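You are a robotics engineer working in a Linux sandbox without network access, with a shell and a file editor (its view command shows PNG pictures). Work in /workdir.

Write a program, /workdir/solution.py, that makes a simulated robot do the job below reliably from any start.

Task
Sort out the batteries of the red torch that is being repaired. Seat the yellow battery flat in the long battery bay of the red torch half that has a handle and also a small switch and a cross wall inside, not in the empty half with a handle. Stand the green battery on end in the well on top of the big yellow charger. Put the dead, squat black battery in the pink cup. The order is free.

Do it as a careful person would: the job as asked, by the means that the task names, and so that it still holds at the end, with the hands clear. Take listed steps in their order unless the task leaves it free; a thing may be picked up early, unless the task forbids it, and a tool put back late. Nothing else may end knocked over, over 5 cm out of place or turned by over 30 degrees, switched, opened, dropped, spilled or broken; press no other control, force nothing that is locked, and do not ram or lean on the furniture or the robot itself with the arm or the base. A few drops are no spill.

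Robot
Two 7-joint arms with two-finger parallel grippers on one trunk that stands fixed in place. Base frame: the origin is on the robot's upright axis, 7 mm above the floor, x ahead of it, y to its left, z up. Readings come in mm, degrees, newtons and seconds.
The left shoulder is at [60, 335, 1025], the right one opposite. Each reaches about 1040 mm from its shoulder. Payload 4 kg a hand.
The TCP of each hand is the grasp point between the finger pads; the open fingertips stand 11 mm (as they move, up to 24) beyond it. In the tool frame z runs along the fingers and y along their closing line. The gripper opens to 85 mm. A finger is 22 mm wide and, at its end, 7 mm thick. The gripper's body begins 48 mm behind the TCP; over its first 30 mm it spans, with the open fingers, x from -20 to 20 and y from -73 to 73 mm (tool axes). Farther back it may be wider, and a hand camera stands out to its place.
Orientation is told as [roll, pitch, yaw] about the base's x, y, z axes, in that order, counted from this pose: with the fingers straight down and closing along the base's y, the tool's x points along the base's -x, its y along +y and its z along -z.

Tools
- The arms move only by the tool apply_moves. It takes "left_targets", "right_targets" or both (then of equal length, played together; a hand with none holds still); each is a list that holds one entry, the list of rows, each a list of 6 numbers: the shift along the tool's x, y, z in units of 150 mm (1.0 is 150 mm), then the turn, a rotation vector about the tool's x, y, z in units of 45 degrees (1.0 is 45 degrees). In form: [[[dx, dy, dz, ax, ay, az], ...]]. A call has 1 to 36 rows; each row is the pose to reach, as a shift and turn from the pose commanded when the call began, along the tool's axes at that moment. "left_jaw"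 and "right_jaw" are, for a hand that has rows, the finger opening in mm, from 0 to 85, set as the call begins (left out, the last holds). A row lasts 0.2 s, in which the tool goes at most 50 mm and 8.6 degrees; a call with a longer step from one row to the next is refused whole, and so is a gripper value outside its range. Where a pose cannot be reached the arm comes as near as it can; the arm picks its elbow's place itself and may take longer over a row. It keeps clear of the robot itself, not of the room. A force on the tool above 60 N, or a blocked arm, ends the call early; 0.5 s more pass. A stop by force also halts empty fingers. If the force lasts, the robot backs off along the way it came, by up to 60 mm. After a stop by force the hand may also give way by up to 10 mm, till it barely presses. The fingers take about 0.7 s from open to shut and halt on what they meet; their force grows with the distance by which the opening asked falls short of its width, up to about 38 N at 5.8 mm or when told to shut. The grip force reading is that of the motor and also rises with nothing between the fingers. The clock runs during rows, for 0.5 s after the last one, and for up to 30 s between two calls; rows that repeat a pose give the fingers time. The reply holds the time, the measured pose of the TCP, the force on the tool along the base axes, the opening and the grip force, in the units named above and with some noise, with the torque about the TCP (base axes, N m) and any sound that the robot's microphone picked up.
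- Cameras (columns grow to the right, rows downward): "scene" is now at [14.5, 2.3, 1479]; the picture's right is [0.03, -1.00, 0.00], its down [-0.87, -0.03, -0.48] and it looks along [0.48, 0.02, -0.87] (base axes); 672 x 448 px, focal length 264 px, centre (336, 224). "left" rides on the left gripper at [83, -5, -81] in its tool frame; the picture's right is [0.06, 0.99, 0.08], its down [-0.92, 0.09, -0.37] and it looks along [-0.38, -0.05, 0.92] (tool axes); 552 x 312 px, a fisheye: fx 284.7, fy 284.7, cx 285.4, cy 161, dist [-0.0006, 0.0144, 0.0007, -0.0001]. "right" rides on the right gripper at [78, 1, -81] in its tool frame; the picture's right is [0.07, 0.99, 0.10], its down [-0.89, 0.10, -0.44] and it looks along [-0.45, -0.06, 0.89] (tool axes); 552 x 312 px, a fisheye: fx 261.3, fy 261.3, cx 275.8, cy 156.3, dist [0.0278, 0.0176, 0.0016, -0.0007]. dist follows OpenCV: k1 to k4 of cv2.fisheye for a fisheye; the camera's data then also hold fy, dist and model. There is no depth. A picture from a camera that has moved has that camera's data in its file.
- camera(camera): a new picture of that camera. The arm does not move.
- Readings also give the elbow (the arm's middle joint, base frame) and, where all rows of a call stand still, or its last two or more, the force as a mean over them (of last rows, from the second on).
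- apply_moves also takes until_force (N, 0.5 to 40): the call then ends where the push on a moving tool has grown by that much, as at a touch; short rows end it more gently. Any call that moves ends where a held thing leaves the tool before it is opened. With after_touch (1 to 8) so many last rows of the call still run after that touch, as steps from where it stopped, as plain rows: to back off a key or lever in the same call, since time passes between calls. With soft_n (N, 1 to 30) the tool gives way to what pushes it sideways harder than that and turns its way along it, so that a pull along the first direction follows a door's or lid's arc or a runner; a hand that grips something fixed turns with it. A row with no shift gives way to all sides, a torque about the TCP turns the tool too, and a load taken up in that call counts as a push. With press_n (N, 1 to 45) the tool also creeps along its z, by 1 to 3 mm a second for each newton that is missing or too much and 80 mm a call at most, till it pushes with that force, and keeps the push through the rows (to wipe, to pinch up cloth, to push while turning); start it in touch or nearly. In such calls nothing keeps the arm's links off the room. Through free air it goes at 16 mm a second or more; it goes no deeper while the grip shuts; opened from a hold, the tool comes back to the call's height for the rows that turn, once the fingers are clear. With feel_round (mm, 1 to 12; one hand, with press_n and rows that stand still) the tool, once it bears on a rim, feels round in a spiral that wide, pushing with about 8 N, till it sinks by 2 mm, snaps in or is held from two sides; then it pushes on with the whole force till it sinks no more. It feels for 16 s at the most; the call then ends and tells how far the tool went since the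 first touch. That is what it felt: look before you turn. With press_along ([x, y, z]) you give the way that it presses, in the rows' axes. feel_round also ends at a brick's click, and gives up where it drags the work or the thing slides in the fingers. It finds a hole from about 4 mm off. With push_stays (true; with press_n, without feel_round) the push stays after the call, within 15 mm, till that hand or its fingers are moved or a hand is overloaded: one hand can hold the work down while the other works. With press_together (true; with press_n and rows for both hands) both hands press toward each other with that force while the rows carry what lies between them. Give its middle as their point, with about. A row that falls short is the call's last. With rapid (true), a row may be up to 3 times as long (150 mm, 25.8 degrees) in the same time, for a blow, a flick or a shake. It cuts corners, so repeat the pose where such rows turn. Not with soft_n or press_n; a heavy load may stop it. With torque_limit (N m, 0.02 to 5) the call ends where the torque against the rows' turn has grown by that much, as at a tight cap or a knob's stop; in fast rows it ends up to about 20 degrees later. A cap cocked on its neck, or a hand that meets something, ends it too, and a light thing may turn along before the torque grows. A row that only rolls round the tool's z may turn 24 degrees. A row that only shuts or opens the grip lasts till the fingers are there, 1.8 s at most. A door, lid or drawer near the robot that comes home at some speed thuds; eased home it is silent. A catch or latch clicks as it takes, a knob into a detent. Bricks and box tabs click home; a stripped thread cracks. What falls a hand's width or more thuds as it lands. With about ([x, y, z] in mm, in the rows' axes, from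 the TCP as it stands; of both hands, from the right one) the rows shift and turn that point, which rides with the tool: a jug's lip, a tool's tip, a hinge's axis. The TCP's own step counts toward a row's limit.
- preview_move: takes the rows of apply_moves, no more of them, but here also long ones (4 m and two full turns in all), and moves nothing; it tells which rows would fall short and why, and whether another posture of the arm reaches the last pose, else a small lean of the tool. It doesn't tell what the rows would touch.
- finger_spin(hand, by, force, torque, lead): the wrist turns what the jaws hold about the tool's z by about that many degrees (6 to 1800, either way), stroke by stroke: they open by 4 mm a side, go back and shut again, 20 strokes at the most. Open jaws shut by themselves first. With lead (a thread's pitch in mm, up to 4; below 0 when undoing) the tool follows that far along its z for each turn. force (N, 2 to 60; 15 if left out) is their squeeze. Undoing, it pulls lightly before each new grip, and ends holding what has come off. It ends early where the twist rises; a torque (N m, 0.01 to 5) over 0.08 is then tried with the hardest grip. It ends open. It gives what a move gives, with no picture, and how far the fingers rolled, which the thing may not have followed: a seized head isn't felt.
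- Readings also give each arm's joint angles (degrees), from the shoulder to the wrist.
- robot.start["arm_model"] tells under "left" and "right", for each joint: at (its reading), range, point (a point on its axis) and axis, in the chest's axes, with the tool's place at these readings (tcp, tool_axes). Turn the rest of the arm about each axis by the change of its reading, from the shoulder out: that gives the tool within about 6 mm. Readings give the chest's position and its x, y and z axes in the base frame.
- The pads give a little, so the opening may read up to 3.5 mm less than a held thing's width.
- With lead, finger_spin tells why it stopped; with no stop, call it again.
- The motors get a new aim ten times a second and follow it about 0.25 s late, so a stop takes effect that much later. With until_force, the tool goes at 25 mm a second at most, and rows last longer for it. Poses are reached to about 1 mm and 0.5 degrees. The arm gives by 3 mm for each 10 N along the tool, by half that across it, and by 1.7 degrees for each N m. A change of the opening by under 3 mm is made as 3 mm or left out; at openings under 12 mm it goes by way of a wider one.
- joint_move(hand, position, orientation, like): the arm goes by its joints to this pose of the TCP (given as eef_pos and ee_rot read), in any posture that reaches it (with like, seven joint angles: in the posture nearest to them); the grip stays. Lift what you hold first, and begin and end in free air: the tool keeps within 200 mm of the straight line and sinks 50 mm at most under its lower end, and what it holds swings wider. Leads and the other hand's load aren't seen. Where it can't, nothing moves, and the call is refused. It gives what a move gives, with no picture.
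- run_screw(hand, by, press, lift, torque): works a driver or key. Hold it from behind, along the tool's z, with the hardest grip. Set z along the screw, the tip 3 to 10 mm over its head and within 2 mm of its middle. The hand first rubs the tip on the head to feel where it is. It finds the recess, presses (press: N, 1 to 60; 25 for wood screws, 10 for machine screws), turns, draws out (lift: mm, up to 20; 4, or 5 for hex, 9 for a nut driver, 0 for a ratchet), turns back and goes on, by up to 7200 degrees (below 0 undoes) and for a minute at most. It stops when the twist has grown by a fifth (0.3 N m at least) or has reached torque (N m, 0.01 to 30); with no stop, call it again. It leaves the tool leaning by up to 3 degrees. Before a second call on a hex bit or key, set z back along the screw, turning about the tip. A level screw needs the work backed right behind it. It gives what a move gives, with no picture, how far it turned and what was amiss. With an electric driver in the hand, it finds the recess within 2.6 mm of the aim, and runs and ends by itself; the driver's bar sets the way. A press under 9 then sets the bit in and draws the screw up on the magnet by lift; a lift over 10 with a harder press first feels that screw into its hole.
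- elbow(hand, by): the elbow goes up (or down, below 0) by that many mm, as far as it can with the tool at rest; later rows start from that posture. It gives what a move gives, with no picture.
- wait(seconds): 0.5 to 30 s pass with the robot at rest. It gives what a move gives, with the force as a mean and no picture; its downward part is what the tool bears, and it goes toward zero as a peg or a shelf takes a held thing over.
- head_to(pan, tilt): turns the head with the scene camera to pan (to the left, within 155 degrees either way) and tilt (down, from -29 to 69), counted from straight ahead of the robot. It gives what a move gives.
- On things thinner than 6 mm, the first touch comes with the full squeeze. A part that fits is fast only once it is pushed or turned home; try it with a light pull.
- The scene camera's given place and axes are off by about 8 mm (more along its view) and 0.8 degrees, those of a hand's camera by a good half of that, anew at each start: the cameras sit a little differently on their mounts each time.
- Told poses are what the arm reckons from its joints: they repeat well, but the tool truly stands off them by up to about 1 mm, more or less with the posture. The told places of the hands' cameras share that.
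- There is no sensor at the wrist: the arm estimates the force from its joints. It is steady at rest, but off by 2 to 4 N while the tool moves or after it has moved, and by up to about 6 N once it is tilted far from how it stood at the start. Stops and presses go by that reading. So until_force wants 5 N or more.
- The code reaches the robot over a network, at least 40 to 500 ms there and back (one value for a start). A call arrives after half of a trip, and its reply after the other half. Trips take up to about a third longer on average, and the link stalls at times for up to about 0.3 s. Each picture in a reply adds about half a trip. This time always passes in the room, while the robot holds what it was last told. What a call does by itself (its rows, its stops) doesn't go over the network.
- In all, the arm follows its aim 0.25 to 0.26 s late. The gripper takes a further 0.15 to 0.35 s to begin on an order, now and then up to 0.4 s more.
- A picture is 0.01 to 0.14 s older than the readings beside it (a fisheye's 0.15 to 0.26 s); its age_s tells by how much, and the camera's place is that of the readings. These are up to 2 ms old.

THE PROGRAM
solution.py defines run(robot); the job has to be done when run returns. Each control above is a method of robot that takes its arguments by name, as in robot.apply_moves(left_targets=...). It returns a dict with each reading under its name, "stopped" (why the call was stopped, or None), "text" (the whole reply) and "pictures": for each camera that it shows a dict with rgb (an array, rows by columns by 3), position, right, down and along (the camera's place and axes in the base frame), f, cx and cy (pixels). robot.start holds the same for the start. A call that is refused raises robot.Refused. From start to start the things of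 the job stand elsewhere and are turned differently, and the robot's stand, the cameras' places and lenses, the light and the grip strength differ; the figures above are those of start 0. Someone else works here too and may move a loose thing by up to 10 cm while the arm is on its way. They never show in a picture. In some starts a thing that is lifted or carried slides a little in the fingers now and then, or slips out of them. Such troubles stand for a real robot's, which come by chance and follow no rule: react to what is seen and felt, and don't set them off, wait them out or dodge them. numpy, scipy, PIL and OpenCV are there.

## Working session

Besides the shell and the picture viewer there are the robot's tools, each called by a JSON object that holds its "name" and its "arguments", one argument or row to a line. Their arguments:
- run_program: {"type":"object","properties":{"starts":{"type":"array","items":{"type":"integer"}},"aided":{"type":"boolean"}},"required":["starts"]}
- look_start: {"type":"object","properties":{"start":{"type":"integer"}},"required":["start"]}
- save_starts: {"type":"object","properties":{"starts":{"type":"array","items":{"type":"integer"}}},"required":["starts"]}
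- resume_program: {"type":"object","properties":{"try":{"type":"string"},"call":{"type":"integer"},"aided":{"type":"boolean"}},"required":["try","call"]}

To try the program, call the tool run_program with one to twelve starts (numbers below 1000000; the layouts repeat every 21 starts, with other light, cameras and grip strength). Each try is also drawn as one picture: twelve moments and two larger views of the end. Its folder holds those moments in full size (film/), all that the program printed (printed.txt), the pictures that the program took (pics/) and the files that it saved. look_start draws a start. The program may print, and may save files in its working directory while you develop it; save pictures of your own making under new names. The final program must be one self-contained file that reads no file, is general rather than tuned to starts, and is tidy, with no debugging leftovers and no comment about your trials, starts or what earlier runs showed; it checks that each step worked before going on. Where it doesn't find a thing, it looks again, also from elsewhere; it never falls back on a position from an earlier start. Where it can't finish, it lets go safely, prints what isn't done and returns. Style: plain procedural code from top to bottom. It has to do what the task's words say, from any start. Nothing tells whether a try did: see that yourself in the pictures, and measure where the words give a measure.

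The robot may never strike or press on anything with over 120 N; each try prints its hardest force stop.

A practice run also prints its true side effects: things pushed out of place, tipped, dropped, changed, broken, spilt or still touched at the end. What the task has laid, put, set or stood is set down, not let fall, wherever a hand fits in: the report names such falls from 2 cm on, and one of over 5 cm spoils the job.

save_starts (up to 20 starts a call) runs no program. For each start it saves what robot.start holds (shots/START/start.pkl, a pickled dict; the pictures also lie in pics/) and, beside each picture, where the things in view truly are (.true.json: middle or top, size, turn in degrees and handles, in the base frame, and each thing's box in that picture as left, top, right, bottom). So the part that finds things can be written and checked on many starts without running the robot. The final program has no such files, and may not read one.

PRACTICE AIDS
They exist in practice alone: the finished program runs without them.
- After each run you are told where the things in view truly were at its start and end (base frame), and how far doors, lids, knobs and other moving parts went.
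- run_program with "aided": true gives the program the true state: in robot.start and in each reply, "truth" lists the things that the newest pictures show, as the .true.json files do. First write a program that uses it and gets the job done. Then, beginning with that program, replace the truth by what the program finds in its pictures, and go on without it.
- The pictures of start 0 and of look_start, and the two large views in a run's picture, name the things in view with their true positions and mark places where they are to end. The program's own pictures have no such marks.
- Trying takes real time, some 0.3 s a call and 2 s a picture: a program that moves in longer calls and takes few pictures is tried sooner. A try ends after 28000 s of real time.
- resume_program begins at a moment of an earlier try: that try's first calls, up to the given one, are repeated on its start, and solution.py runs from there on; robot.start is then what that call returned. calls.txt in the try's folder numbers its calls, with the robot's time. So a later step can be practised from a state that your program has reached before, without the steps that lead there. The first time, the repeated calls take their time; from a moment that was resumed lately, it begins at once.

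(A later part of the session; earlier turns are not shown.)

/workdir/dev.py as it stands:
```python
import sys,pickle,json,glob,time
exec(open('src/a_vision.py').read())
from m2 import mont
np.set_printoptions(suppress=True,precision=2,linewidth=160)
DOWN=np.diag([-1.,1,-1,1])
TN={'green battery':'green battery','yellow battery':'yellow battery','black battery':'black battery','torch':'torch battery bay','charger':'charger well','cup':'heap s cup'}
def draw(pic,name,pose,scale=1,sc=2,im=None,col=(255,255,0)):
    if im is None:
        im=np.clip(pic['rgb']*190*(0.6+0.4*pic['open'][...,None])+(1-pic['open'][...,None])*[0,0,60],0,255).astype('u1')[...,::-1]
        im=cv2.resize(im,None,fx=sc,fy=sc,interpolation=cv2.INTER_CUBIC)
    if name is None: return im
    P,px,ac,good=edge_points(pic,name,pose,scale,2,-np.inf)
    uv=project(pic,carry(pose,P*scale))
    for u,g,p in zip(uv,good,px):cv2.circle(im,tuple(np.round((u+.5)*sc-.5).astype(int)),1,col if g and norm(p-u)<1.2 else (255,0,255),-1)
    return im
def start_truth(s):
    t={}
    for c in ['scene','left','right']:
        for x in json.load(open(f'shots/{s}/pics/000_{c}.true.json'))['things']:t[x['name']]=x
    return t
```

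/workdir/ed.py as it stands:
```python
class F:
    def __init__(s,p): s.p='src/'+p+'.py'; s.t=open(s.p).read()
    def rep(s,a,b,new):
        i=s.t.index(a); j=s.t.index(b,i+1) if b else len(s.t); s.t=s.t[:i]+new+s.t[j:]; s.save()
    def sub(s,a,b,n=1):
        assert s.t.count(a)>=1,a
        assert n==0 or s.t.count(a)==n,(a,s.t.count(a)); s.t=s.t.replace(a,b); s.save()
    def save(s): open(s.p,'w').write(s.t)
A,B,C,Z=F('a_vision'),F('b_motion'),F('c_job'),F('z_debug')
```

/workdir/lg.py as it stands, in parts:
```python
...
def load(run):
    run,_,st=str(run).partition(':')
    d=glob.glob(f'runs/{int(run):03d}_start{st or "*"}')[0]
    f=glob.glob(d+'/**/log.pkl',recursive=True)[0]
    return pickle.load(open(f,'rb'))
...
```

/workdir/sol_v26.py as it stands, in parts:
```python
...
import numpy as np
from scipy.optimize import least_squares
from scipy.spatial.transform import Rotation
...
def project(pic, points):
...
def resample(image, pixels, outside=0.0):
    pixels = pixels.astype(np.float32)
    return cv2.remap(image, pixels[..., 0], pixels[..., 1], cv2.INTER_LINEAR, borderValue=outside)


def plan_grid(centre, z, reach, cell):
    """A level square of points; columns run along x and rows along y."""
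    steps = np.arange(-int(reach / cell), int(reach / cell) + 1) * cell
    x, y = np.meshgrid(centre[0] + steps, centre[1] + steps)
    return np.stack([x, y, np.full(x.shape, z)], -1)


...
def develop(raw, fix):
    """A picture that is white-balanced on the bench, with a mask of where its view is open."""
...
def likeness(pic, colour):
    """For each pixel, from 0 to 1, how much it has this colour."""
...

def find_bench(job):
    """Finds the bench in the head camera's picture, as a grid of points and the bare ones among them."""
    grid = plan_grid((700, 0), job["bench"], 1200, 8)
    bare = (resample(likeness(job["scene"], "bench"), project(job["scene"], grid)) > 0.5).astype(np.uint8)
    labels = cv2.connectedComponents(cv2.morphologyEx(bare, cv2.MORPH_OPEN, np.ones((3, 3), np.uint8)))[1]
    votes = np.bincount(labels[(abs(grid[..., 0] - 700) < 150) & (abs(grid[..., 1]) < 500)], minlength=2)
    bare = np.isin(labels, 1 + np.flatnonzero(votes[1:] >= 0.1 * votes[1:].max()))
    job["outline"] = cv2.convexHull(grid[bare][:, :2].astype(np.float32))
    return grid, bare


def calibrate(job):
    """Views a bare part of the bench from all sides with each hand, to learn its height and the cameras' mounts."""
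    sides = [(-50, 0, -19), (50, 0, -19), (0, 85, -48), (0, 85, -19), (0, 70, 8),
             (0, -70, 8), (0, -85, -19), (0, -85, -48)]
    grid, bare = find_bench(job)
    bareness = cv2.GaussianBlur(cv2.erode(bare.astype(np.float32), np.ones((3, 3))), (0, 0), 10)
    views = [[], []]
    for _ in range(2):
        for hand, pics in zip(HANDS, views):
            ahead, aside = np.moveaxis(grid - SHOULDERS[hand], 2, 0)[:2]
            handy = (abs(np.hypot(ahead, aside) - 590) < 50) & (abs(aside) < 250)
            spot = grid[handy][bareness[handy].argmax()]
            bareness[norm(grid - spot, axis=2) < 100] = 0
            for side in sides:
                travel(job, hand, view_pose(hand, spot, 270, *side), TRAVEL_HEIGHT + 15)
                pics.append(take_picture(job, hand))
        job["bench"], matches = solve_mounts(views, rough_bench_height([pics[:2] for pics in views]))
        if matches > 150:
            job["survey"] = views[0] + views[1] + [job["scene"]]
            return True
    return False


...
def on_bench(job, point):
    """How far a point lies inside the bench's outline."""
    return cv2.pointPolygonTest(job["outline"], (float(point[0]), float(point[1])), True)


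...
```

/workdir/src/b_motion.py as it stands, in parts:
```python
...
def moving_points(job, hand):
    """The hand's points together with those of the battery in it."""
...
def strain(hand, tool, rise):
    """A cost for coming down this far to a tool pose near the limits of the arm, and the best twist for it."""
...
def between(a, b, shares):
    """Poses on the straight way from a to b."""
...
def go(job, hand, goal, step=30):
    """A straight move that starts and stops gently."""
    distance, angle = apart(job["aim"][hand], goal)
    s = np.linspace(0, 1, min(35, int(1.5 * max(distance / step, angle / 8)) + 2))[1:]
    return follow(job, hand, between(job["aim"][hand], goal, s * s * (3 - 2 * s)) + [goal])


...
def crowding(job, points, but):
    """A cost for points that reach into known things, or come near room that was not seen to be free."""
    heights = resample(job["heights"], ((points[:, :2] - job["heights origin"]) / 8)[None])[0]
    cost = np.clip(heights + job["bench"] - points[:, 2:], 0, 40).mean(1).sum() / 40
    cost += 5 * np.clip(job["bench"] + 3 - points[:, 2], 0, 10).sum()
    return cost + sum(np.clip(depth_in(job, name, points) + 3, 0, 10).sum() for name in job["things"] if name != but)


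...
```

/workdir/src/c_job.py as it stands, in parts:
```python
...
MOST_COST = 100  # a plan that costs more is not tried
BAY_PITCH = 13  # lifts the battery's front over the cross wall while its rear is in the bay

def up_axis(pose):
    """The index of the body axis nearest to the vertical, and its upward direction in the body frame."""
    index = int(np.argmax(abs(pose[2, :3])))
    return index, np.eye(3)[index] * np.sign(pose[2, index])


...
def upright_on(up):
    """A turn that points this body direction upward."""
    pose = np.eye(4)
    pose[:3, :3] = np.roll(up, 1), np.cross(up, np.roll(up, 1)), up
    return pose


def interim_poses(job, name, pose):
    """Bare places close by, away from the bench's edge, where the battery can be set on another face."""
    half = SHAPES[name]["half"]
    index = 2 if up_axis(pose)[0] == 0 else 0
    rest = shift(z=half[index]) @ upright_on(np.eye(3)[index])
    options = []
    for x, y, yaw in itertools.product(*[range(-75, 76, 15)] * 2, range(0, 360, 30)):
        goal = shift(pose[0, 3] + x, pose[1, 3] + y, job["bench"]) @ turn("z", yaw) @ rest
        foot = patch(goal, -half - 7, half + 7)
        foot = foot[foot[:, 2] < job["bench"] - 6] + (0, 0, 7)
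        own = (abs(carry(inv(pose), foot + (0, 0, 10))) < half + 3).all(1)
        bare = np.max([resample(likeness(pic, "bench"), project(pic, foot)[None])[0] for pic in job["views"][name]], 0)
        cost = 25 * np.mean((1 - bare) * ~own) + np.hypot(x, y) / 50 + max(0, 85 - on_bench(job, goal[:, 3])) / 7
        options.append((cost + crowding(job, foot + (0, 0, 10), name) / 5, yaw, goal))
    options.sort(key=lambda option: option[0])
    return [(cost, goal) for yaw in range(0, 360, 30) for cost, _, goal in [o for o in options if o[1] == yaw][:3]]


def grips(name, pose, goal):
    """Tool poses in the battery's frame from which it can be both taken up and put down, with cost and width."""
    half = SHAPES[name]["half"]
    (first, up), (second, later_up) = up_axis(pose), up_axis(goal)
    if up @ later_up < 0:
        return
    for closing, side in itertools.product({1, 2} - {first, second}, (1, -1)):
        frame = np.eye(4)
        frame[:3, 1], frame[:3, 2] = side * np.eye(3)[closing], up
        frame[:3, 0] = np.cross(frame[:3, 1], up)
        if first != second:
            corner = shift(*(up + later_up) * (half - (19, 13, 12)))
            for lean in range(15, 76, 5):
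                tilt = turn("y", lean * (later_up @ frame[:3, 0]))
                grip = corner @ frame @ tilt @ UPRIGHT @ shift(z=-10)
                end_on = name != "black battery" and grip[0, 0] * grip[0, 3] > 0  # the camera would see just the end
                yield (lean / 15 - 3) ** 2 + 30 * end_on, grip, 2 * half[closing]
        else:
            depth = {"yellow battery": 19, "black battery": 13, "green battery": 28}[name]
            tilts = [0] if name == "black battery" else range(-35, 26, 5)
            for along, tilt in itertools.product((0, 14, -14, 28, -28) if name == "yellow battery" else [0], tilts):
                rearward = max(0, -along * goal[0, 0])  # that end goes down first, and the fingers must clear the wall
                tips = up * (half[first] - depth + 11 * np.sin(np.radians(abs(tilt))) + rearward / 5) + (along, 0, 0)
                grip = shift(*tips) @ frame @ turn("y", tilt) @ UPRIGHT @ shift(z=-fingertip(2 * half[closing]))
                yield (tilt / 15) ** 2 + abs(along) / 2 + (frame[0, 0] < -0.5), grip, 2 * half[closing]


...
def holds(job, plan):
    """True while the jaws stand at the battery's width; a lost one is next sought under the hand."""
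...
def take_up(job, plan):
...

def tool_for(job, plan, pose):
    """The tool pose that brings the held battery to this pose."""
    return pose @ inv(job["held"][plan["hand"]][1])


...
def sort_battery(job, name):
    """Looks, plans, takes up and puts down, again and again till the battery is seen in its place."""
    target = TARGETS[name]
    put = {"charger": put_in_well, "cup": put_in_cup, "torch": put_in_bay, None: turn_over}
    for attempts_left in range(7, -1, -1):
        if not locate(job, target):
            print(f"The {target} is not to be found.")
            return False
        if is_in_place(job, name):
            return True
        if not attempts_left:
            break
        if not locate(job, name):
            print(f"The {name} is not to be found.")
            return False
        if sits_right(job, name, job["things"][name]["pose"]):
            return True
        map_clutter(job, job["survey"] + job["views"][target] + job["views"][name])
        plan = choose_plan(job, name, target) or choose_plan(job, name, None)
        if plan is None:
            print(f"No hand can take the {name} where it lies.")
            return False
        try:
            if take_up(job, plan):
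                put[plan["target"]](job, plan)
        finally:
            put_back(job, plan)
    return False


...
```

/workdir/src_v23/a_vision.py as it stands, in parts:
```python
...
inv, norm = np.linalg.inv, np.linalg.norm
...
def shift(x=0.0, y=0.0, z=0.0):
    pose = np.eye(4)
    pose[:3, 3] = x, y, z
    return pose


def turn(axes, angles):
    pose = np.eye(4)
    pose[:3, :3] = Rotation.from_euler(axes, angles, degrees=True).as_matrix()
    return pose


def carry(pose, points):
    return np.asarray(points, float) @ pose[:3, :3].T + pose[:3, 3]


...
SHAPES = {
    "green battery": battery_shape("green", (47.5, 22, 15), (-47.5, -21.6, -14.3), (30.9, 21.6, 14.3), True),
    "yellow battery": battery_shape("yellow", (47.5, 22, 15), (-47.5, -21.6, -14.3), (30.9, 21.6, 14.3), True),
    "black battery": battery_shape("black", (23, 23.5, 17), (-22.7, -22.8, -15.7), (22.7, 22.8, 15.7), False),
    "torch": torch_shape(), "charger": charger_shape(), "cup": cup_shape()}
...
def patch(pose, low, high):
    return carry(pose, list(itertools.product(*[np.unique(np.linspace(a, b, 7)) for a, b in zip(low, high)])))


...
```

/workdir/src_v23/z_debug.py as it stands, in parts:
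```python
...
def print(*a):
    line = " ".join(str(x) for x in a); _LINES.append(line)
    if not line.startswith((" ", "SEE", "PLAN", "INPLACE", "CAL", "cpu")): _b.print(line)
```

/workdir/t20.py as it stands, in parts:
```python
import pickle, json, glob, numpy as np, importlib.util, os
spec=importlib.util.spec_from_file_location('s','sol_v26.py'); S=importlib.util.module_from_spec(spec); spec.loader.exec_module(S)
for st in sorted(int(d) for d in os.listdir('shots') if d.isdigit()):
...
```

View /tmp/o.png

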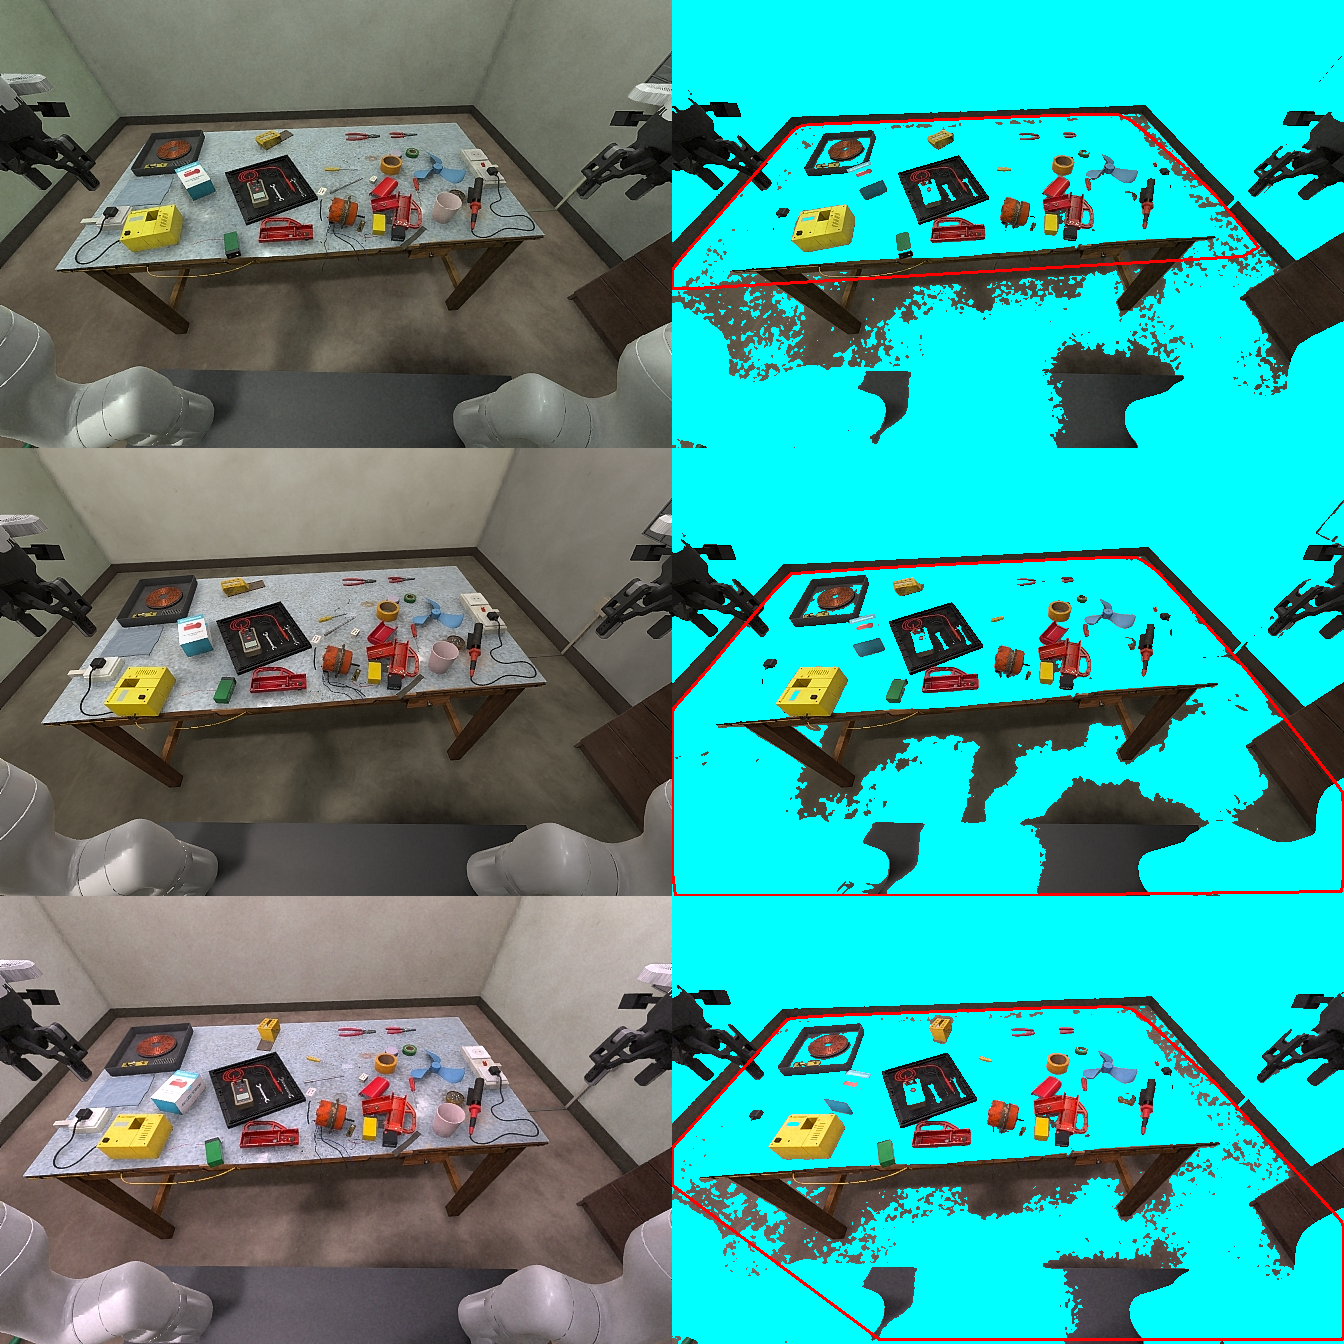

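```bash
cd /workdir && cp -r src src_v26 && python3 - <<'EOF'
from ed import *
B.rep('def find_bench(job):','def calibrate(job):','''def find_bench(job):
    """Finds the bench in the head camera's picture, as a grid of points and the bare ones among them."""
    scene, grid = job["scene"], plan_grid((700, 0), job["bench"], 1200, 8)
    pale = resample(likeness(scene, "bench"), project(scene, grid)) > 0.5
    middle = (abs(grid[..., 0] - 700) < 150) & (abs(grid[..., 1]) < 500)
    tone = resample(cv2.GaussianBlur(scene["rgb"], (0, 0), 1), project(scene, grid))
    tone /= np.median(tone[pale & middle], 0)
    bare = (pale & (tone.min(2) > np.maximum(0.6, 0.88 * tone.max(2)))).astype(np.uint8)  # the floor can be pale too
    labels = cv2.connectedComponents(cv2.morphologyEx(bare, cv2.MORPH_OPEN, np.ones((3, 3), np.uint8)))[1]
    votes = np.bincount(labels[middle], minlength=2)
    bare = np.isin(labels, 1 + np.flatnonzero(votes[1:] >= 0.1 * votes[1:].max()))
    job["outline"] = cv2.convexHull(grid[bare][:, :2].astype(np.float32))
    return grid, bare


''')
EOF
cat > t24.py <<'EOF'
exec(open('lg.py').read())
import json
from PIL import Image
O={}; exec(open('sol_v26.py').read(),O)
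seen=set(); ims=[]; rows=[]
for d in sorted(glob.glob('runs/0*'))[::-1]:
    st=d.split('start')[1]
    if st in seen or int(d[5:8])<14: continue
    fs=sorted(glob.glob(d+'/pics/00[1-9]_scene.png'))
    if not fs: continue
    seen.add(st)
    raw=json.load(open(fs[0][:-3]+'json')); raw['rgb']=np.array(Image.open(fs[0]).convert('RGB'))
    pic=develop(raw,np.zeros(6)); J={'bench':760.,'scene':pic}; K=dict(J)
    _,b=find_bench(J); _,b0=O['find_bench'](K)
    dims=lambda j: sorted(np.round(cv2.minAreaRect(j['outline'])[1]).astype(int))
    e=lambda j:[round(on_bench(j,(600,y))) for y in (-450,0,400)]
    rows.append((st,dims(J),dims(K),np.subtract(e(J),e(K)),b.sum()))
    im=raw['rgb'].copy(); o=J['outline'][:,0]; cv2.polylines(im,[project(pic,np.c_[o,np.full(len(o),760)]).astype(np.int32)],True,(255,0,0),2)
    im=cv2.resize(im[95:305,20:600],None,fx=.4,fy=.4,interpolation=cv2.INTER_AREA); cv2.putText(im,st,(3,12),0,.45,(255,255,0),1); ims.append(im)
D=np.array([r[1] for r in rows]); print(len(rows),D.min(0),np.median(D,0),D.max(0), np.percentile([r[4] for r in rows],(0,50,100)))
for r in rows:
    if abs(r[3]).max()>8 or abs(r[1]-np.median(D,0)).max()>90: print(r)
while len(ims)%6: ims.append(0*ims[0])
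Image.fromarray(np.vstack([np.hstack(ims[i:i+6]) for i in range(0,len(ims),6)])).save('/tmp/o.png')
EOF
python3 t24.py
```

```text
74 [ 807 1398] [ 847. 1708.] [ 891 1798] [10947.  12693.5 14601. ]
('82', [np.int64(860), np.int64(1748)], [np.int64(877), np.int64(1776)], array([-11,  -2,  -2]), np.int64(12838))
('80', [np.int64(853), np.int64(1552)], [np.int64(865), np.int64(1770)], array([-13,  -2,  -5]), np.int64(12273))
('79', [np.int64(856), np.int64(1724)], [np.int64(867), np.int64(1740)], array([-11,  -2,  -2]), np.int64(12429))
('78', [np.int64(821), np.int64(1467)], [np.int64(838), np.int64(1735)], array([-10,  -5,  -9]), np.int64(10961))
('76', [np.int64(846), np.int64(1696)], [np.int64(861), np.int64(1750)], array([-12,  -4,  -3]), np.int64(12591))
('74', [np.int64(865), np.int64(1729)], [np.int64(879), np.int64(1781)], array([-13,  -8,  -3]), np.int64(12695))
('73', [np.int64(843), np.int64(1708)], [np.int64(972), np.int64(1977)], array([-60,  -3,  -3]), np.int64(12445))
('72', [np.int64(831), np.int64(1704)], [np.int64(847), np.int64(1750)], array([-12,  -2,  -3]), np.int64(12503))
('20', [np.int64(839), np.int64(1708)], [np.int64(856), np.int64(1744)], array([-10,  -4,  -4]), np.int64(12235))
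('71', [np.int64(816), np.int64(1676)], [np.int64(829), np.int64(1719)], array([-9, -3, -2]), np.int64(11984))
('69', [np.int64(817), np.int64(1610)], [np.int64(824), np.int64(1723)], array([-13,  -1,  -8]), np.int64(11026))
('68', [np.int64(831), np.int64(1637)], [np.int64(844), np.int64(1722)], array([-12,  -3,  -3]), np.int64(11495))
('67', [np.int64(880), np.int64(1532)], [np.int64(887), np.int64(1801)], array([-3, -2, -6]), np.int64(13042))
('65', [np.int64(846), np.int64(1721)], [np.int64(857), np.int64(1758)], array([-9, -2, -2]), np.int64(12410))
('63', [np.int64(837), np.int64(1710)], [np.int64(915), np.int64(1927)], array([-16,  -1,  -3]), np.int64(12692))
('61', [np.int64(834), np.int64(1695)], [np.int64(1478), np.int64(1973)], array([-388, -495, -456]), np.int64(13046))
('59', [np.int64(858), np.int64(1537)], [np.int64(866), np.int64(1780)], array([-11,  -2,  -4]), np.int64(12276))
('58', [np.int64(849), np.int64(1725)], [np.int64(967), np.int64(1985)], array([-38, -35, -39]), np.int64(13609))
('57', [np.int64(815), np.int64(1430)], [np.int64(829), np.int64(1687)], array([-12,  -3,  -6]), np.int64(11008))
('56', [np.int64(835), np.int64(1536)], [np.int64(846), np.int64(1714)], array([-45,  -3,  -4]), np.int64(11285))
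('55', [np.int64(831), np.int64(1687)], [np.int64(840), np.int64(1725)], array([-11,  -1,  -1]), np.int64(11990))
('54', [np.int64(809), np.int64(1674)], [np.int64(821), np.int64(1713)], array([-10,  -2,   0]), np.int64(11614))
('52', [np.int64(864), np.int64(1721)], [np.int64(983), np.int64(1904)], array([-69,  -4,  -3]), np.int64(12762))
('51', [np.int64(834), np.int64(1650)], [np.int64(845), np.int64(1715)], array([-38,  -2,  -2]), np.int64(11870))
('50', [np.int64(849), np.int64(1411)], [np.int64(861), np.int64(1765)], array([-12,  -2,  -7]), np.int64(11035))
('48', [np.int64(841), np.int64(1715)], [np.int64(855), np.int64(1736)], array([-14,  -2,  -4]), np.int64(12494))
('47', [np.int64(823), np.int64(1697)], [np.int64(837), np.int64(1744)], array([-15,  -3,  -3]), np.int64(11982))
('44', [np.int64(878), np.int64(1752)], [np.int64(1003), np.int64(2004)], array([ -8,  -2, -13]), np.int64(13418))
('49', [np.int64(862), np.int64(1588)], [np.int64(872), np.int64(1776)], array([-11,   0,  -7]), np.int64(11725))
('46', [np.int64(875), np.int64(1526)], [np.int64(888), np.int64(1788)], array([-3, -2, -6]), np.int64(12876))
('42', [np.int64(823), np.int64(1665)], [np.int64(840), np.int64(1715)], array([-30,  -4,  -3]), np.int64(11987))
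('34', [np.int64(854), np.int64(1711)], [np.int64(864), np.int64(1751)], array([-12,  -2,  -2]), np.int64(12331))
('33', [np.int64(838), np.int64(1698)], [np.int64(1005), np.int64(1998)], array([-87, -73, -66]), np.int64(13115))
('31', [np.int64(853), np.int64(1731)], [np.int64(875), np.int64(1758)], array([-59,  -2,  -1]), np.int64(12314))
('30', [np.int64(854), np.int64(1742)], [np.int64(861), np.int64(1758)], array([-10,   0,  -1]), np.int64(12851))
('29', [np.int64(837), np.int64(1428)], [np.int64(854), np.int64(1767)], array([-9, -2, -8]), np.int64(10947))
('25', [np.int64(833), np.int64(1468)], [np.int64(847), np.int64(1740)], array([-3, -2, -5]), np.int64(11869))
('24', [np.int64(880), np.int64(1756)], [np.int64(895), np.int64(1806)], array([-23,  -4,  -5]), np.int64(13428))
('22', [np.int64(864), np.int64(1711)], [np.int64(876), np.int64(1780)], array([-12,  -3,  -1]), np.int64(12470))
('39', [np.int64(887), np.int64(1753)], [np.int64(896), np.int64(1775)], array([-26,  -2,  -1]), np.int64(13078))
('38', [np.int64(862), np.int64(1517)], [np.int64(871), np.int64(1778)], array([-2, -2, -2]), np.int64(13229))
('36', [np.int64(844), np.int64(1485)], [np.int64(941), np.int64(1749)], array([-22,  -9, -10]), np.int64(12194))
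('27', [np.int64(824), np.int64(1660)], [np.int64(846), np.int64(1716)], array([-17,  -4,  -5]), np.int64(11763))
('18', [np.int64(863), np.int64(1757)], [np.int64(875), np.int64(1771)], array([-11,  -3,  -1]), np.int64(12959))
('17', [np.int64(869), np.int64(1757)], [np.int64(879), np.int64(1783)], array([-11,  -2,  -1]), np.int64(13684))
('16', [np.int64(876), np.int64(1753)], [np.int64(889), np.int64(1786)], array([-12,  -3,  -2]), np.int64(13102))
('13', [np.int64(807), np.int64(1653)], [np.int64(822), np.int64(1690)], array([-11,  -3,  -2]), np.int64(11180))
('11', [np.int64(840), np.int64(1681)], [np.int64(853), np.int64(1748)], array([-12,  -2,  -2]), np.int64(11892))
('9', [np.int64(846), np.int64(1749)], [np.int64(861), np.int64(1778)], array([-16,  -2,  -1]), np.int64(13185))
('8', [np.int64(840), np.int64(1398)], [np.int64(858), np.int64(1749)], array([-12,  -5, -10]), np.int64(10959))
('6', [np.int64(854), np.int64(1723)], [np.int64(866), np.int64(1772)], array([-10,  -3,  -3]), np.int64(12973))
('5', [np.int64(835), np.int64(1696)], [np.int64(848), np.int64(1720)], array([-14,  -2,  -1]), np.int64(12554))
('4', [np.int64(872), np.int64(1526)], [np.int64(881), np.int64(1779)], array([-3, -2, -6]), np.int64(12654))
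('10', [np.int64(832), np.int64(1709)], [np.int64(953), np.int64(1870)], array([-53,  -2,  -3]), np.int64(11978))
```

View /tmp/o.png

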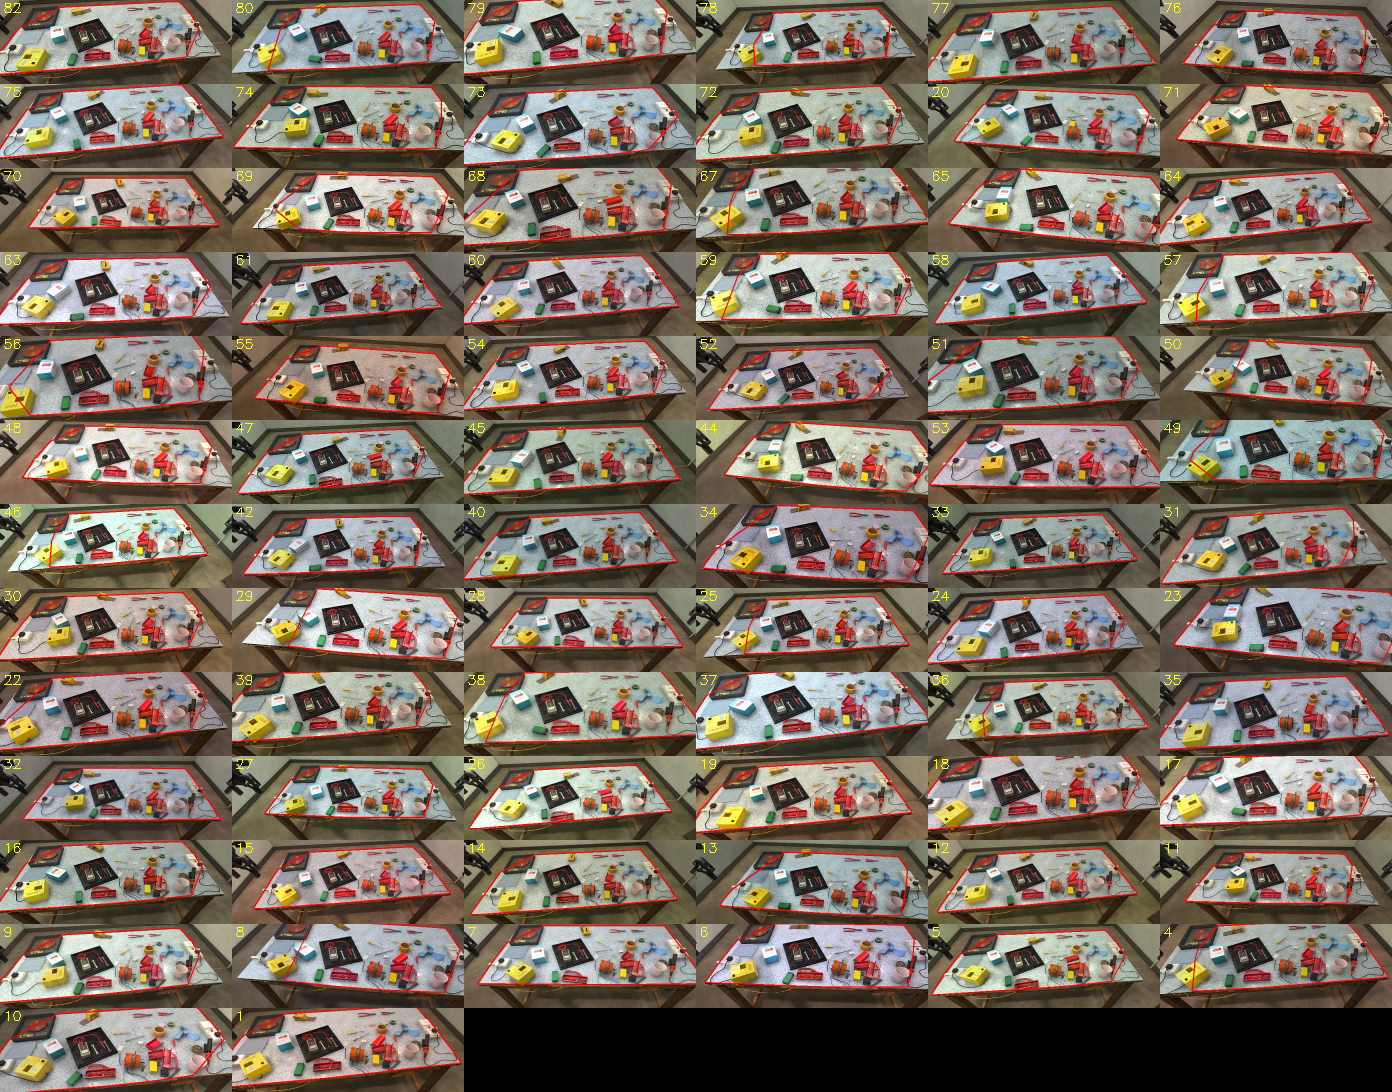

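```bash
cd /workdir && python3 - <<'EOF'
from ed import *
B.rep('def find_bench(job):','def calibrate(job):','''def find_bench(job):
    """Finds the bench in the head camera's picture, as a grid of points and the bare ones among them."""
    scene, grid = job["scene"], plan_grid((700, 0), job["bench"], 1200, 8)
    pale = (resample(likeness(scene, "bench"), project(scene, grid)) > 0.5) & (grid[..., 0] > 300)
    middle = (abs(grid[..., 0] - 700) < 150) & (abs(grid[..., 1]) < 500)
    labels = cv2.connectedComponents(binary_opening(pale, np.ones((3, 3))).astype(np.uint8))[1]
    votes = np.bincount(labels[middle], minlength=2)
    bare = np.isin(labels, 1 + np.flatnonzero(votes[1:] >= 0.1 * votes[1:].max()))
    tone = resample(cv2.GaussianBlur(scene["rgb"], (0, 0), 1), project(scene, grid))
    tone /= np.median(tone[pale & middle], 0)
    bare = binary_opening(bare & (tone[..., 2] > TH * tone[..., 0]), np.ones((3, 3)))  # a pale floor is browner
    job["outline"] = cv2.convexHull(grid[bare][:, :2].astype(np.float32))
    return grid, bare


''')
A.sub("from scipy.optimize","from scipy.ndimage import binary_opening\nfrom scipy.optimize")
EOF
head -5 dev.py
cat > t25.py <<'EOF'
exec(open('lg.py').read())
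import json
from PIL import Image
O={}; exec(open('sol_v26.py').read(),O)
seen=set(); P=[]
for d in sorted(glob.glob('runs/0*'))[::-1]:
    st=d.split('start')[1]
    if st in seen or int(d[5:8])<14: continue
    fs=sorted(glob.glob(d+'/pics/00[1-9]_scene.png'))
    if not fs: continue
    seen.add(st)
    raw=json.load(open(fs[0][:-3]+'json')); raw['rgb']=np.array(Image.open(fs[0]).convert('RGB'))
    pic=develop(raw,np.zeros(6)); K={'bench':760.,'scene':pic}; O['find_bench'](K); P.append((st,pic,K))
dims=lambda j: sorted(np.round(cv2.minAreaRect(j['outline'])[1]).astype(int).tolist())
e=lambda j:[round(on_bench(j,(600,y))) for y in (-450,0,400,650)]
for TH in (0.82,0.84,0.86,0.88,0.9,0.92):
    R=[]
    for st,pic,K in P:
        J={'bench':760.,'scene':pic}; find_bench(J); R.append(dims(J)+np.subtract(e(J),e(K)).tolist()+[dims(K)[0]<900,int(st)])
    R=np.array(R); ok=R[:,6]>0
    print(TH,R[:,:2].min(0),R[:,:2].max(0),'leaks',R[R[:,0]>900,7],'shrink',R[ok,2:6].min(0),np.median(R[ok,2:6],0))
EOF
python3 t25.py
```

```text
import sys,pickle,json,glob,time
exec(open('src/a_vision.py').read())
from m2 import mont
np.set_printoptions(suppress=True,precision=2,linewidth=160)
DOWN=np.diag([-1.,1,-1,1])
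0.82 [ 814 1668] [ 898 1813] leaks [] shrink [-3 -6 -4 -5] [-1. -1. -1.  0.]
0.84 [ 812 1666] [ 896 1813] leaks [] shrink [-3 -8 -6 -7] [-1. -1. -1. -1.]
0.86 [ 811 1657] [ 894 1800] leaks [] shrink [-8 -8 -6 -7] [-2. -2. -1. -1.]
0.88 [ 807 1654] [ 891 1798] leaks [] shrink [-8 -8 -6 -7] [-2. -2. -2. -1.]
0.9 [ 804 1650] [ 888 1776] leaks [] shrink [-8 -8 -6 -7] [-3. -2. -2. -2.]
0.92 [ 801 1647] [ 887 1766] leaks [] shrink [-8 -8 -6 -7] [-3. -3. -3. -2.]
```

```bash
cd /workdir && grep -n "def patch" -A6 src/a_vision.py && python3 - <<'EOF'
from ed import *
B.sub("TH * tone","0.88 * tone")
C.rep('def interim_poses(job, name, pose):','def grips(name, pose, goal):','''def place_cost(job, name, goal):
    """A cost for a place that is far from where the battery lay, is not bare, or is near the bench's edge."""
    half, pose = SHAPES[name]["half"], job["things"][name]["pose"]
    foot = patch(goal, -half - 7, half + 7)
    foot = foot[np.argsort(foot[:, 2])[:len(foot) // 7]] * (1, 1, 0) + (0, 0, job["bench"])
    own = (abs(carry(inv(pose), foot + (0, 0, 10))) < half + 3).all(1)
    bare = np.max([resample(likeness(pic, "bench"), project(pic, foot)[None])[0] for pic in job["views"][name]], 0)
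    cost = 25 * np.mean((1 - bare) * ~own) + norm((goal - pose)[:2, 3]) / 50
    return cost + max(0, 85 - on_bench(job, goal[:, 3])) / 7 + crowding(job, foot + (0, 0, 10), name) / 5


def interim_poses(job, name, pose):
    """The best places close by where the battery can be set on another face."""
    index = 2 if up_axis(pose)[0] == 0 else 0
    rest = shift(z=SHAPES[name]["half"][index]) @ upright_on(np.eye(3)[index])
    options = []
    for yaw in range(0, 360, 30):
        goals = [move @ shift(*pose[:2, 3], job["bench"]) @ turn("z", yaw) @ rest for move in SHORT_MOVES]
        options += sorted([(place_cost(job, name, goal), goal) for goal in goals], key=lambda option: option[0])[:3]
    return options


''')
C.sub('''BAY_PITCH = 13''','''SHORT_MOVES = [shift(x, y) for x in range(-75, 76, 15) for y in range(-75, 76, 15)]
BAY_PITCH = 13''')
C.sub('''def tool_for(job, plan, pose):''','''def draw_inward(job, plan):
    """Takes a battery that lay near the bench's edge farther in, low down, before it is carried high."""
    name, hand, pose = plan["name"], plan["hand"], job["taken from"]
    if plan["target"] is None or on_bench(job, pose[:, 3]) > 65:
        return True
    lifted, points = shift(z=40) @ job["aim"][hand], moving_points(job, hand)
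    costs = [place_cost(job, name, move @ pose) + strain(hand, move @ lifted, plan["height"] - 40)[0]
             + sum(crowding(job, carry(tool, points), name) for tool in between(lifted, move @ lifted, (0.5, 1)))
             for move in SHORT_MOVES]
    if min(costs) < MOST_COST and go(job, hand, lifted):
        go(job, hand, SHORT_MOVES[np.argmin(costs)] @ lifted, 15)
    return holds(job, plan)


def tool_for(job, plan, pose):''')
C.sub("            if take_up(job, plan):","            if take_up(job, plan) and draw_inward(job, plan):")
EOF
bash mk.sh dbg; awk 'length>120' src/a_vision.py src/b_motion.py src/c_job.py
```

```text
269:def patch(pose, low, high):
270-    return carry(pose, list(itertools.product(*[np.unique(np.linspace(a, b, 7)) for a, b in zip(low, high)])))
271-
272-
273-# ---------------------------------------------------------------- camera calibration
274-
275-def bench_texture(pic, grid, blur):
```

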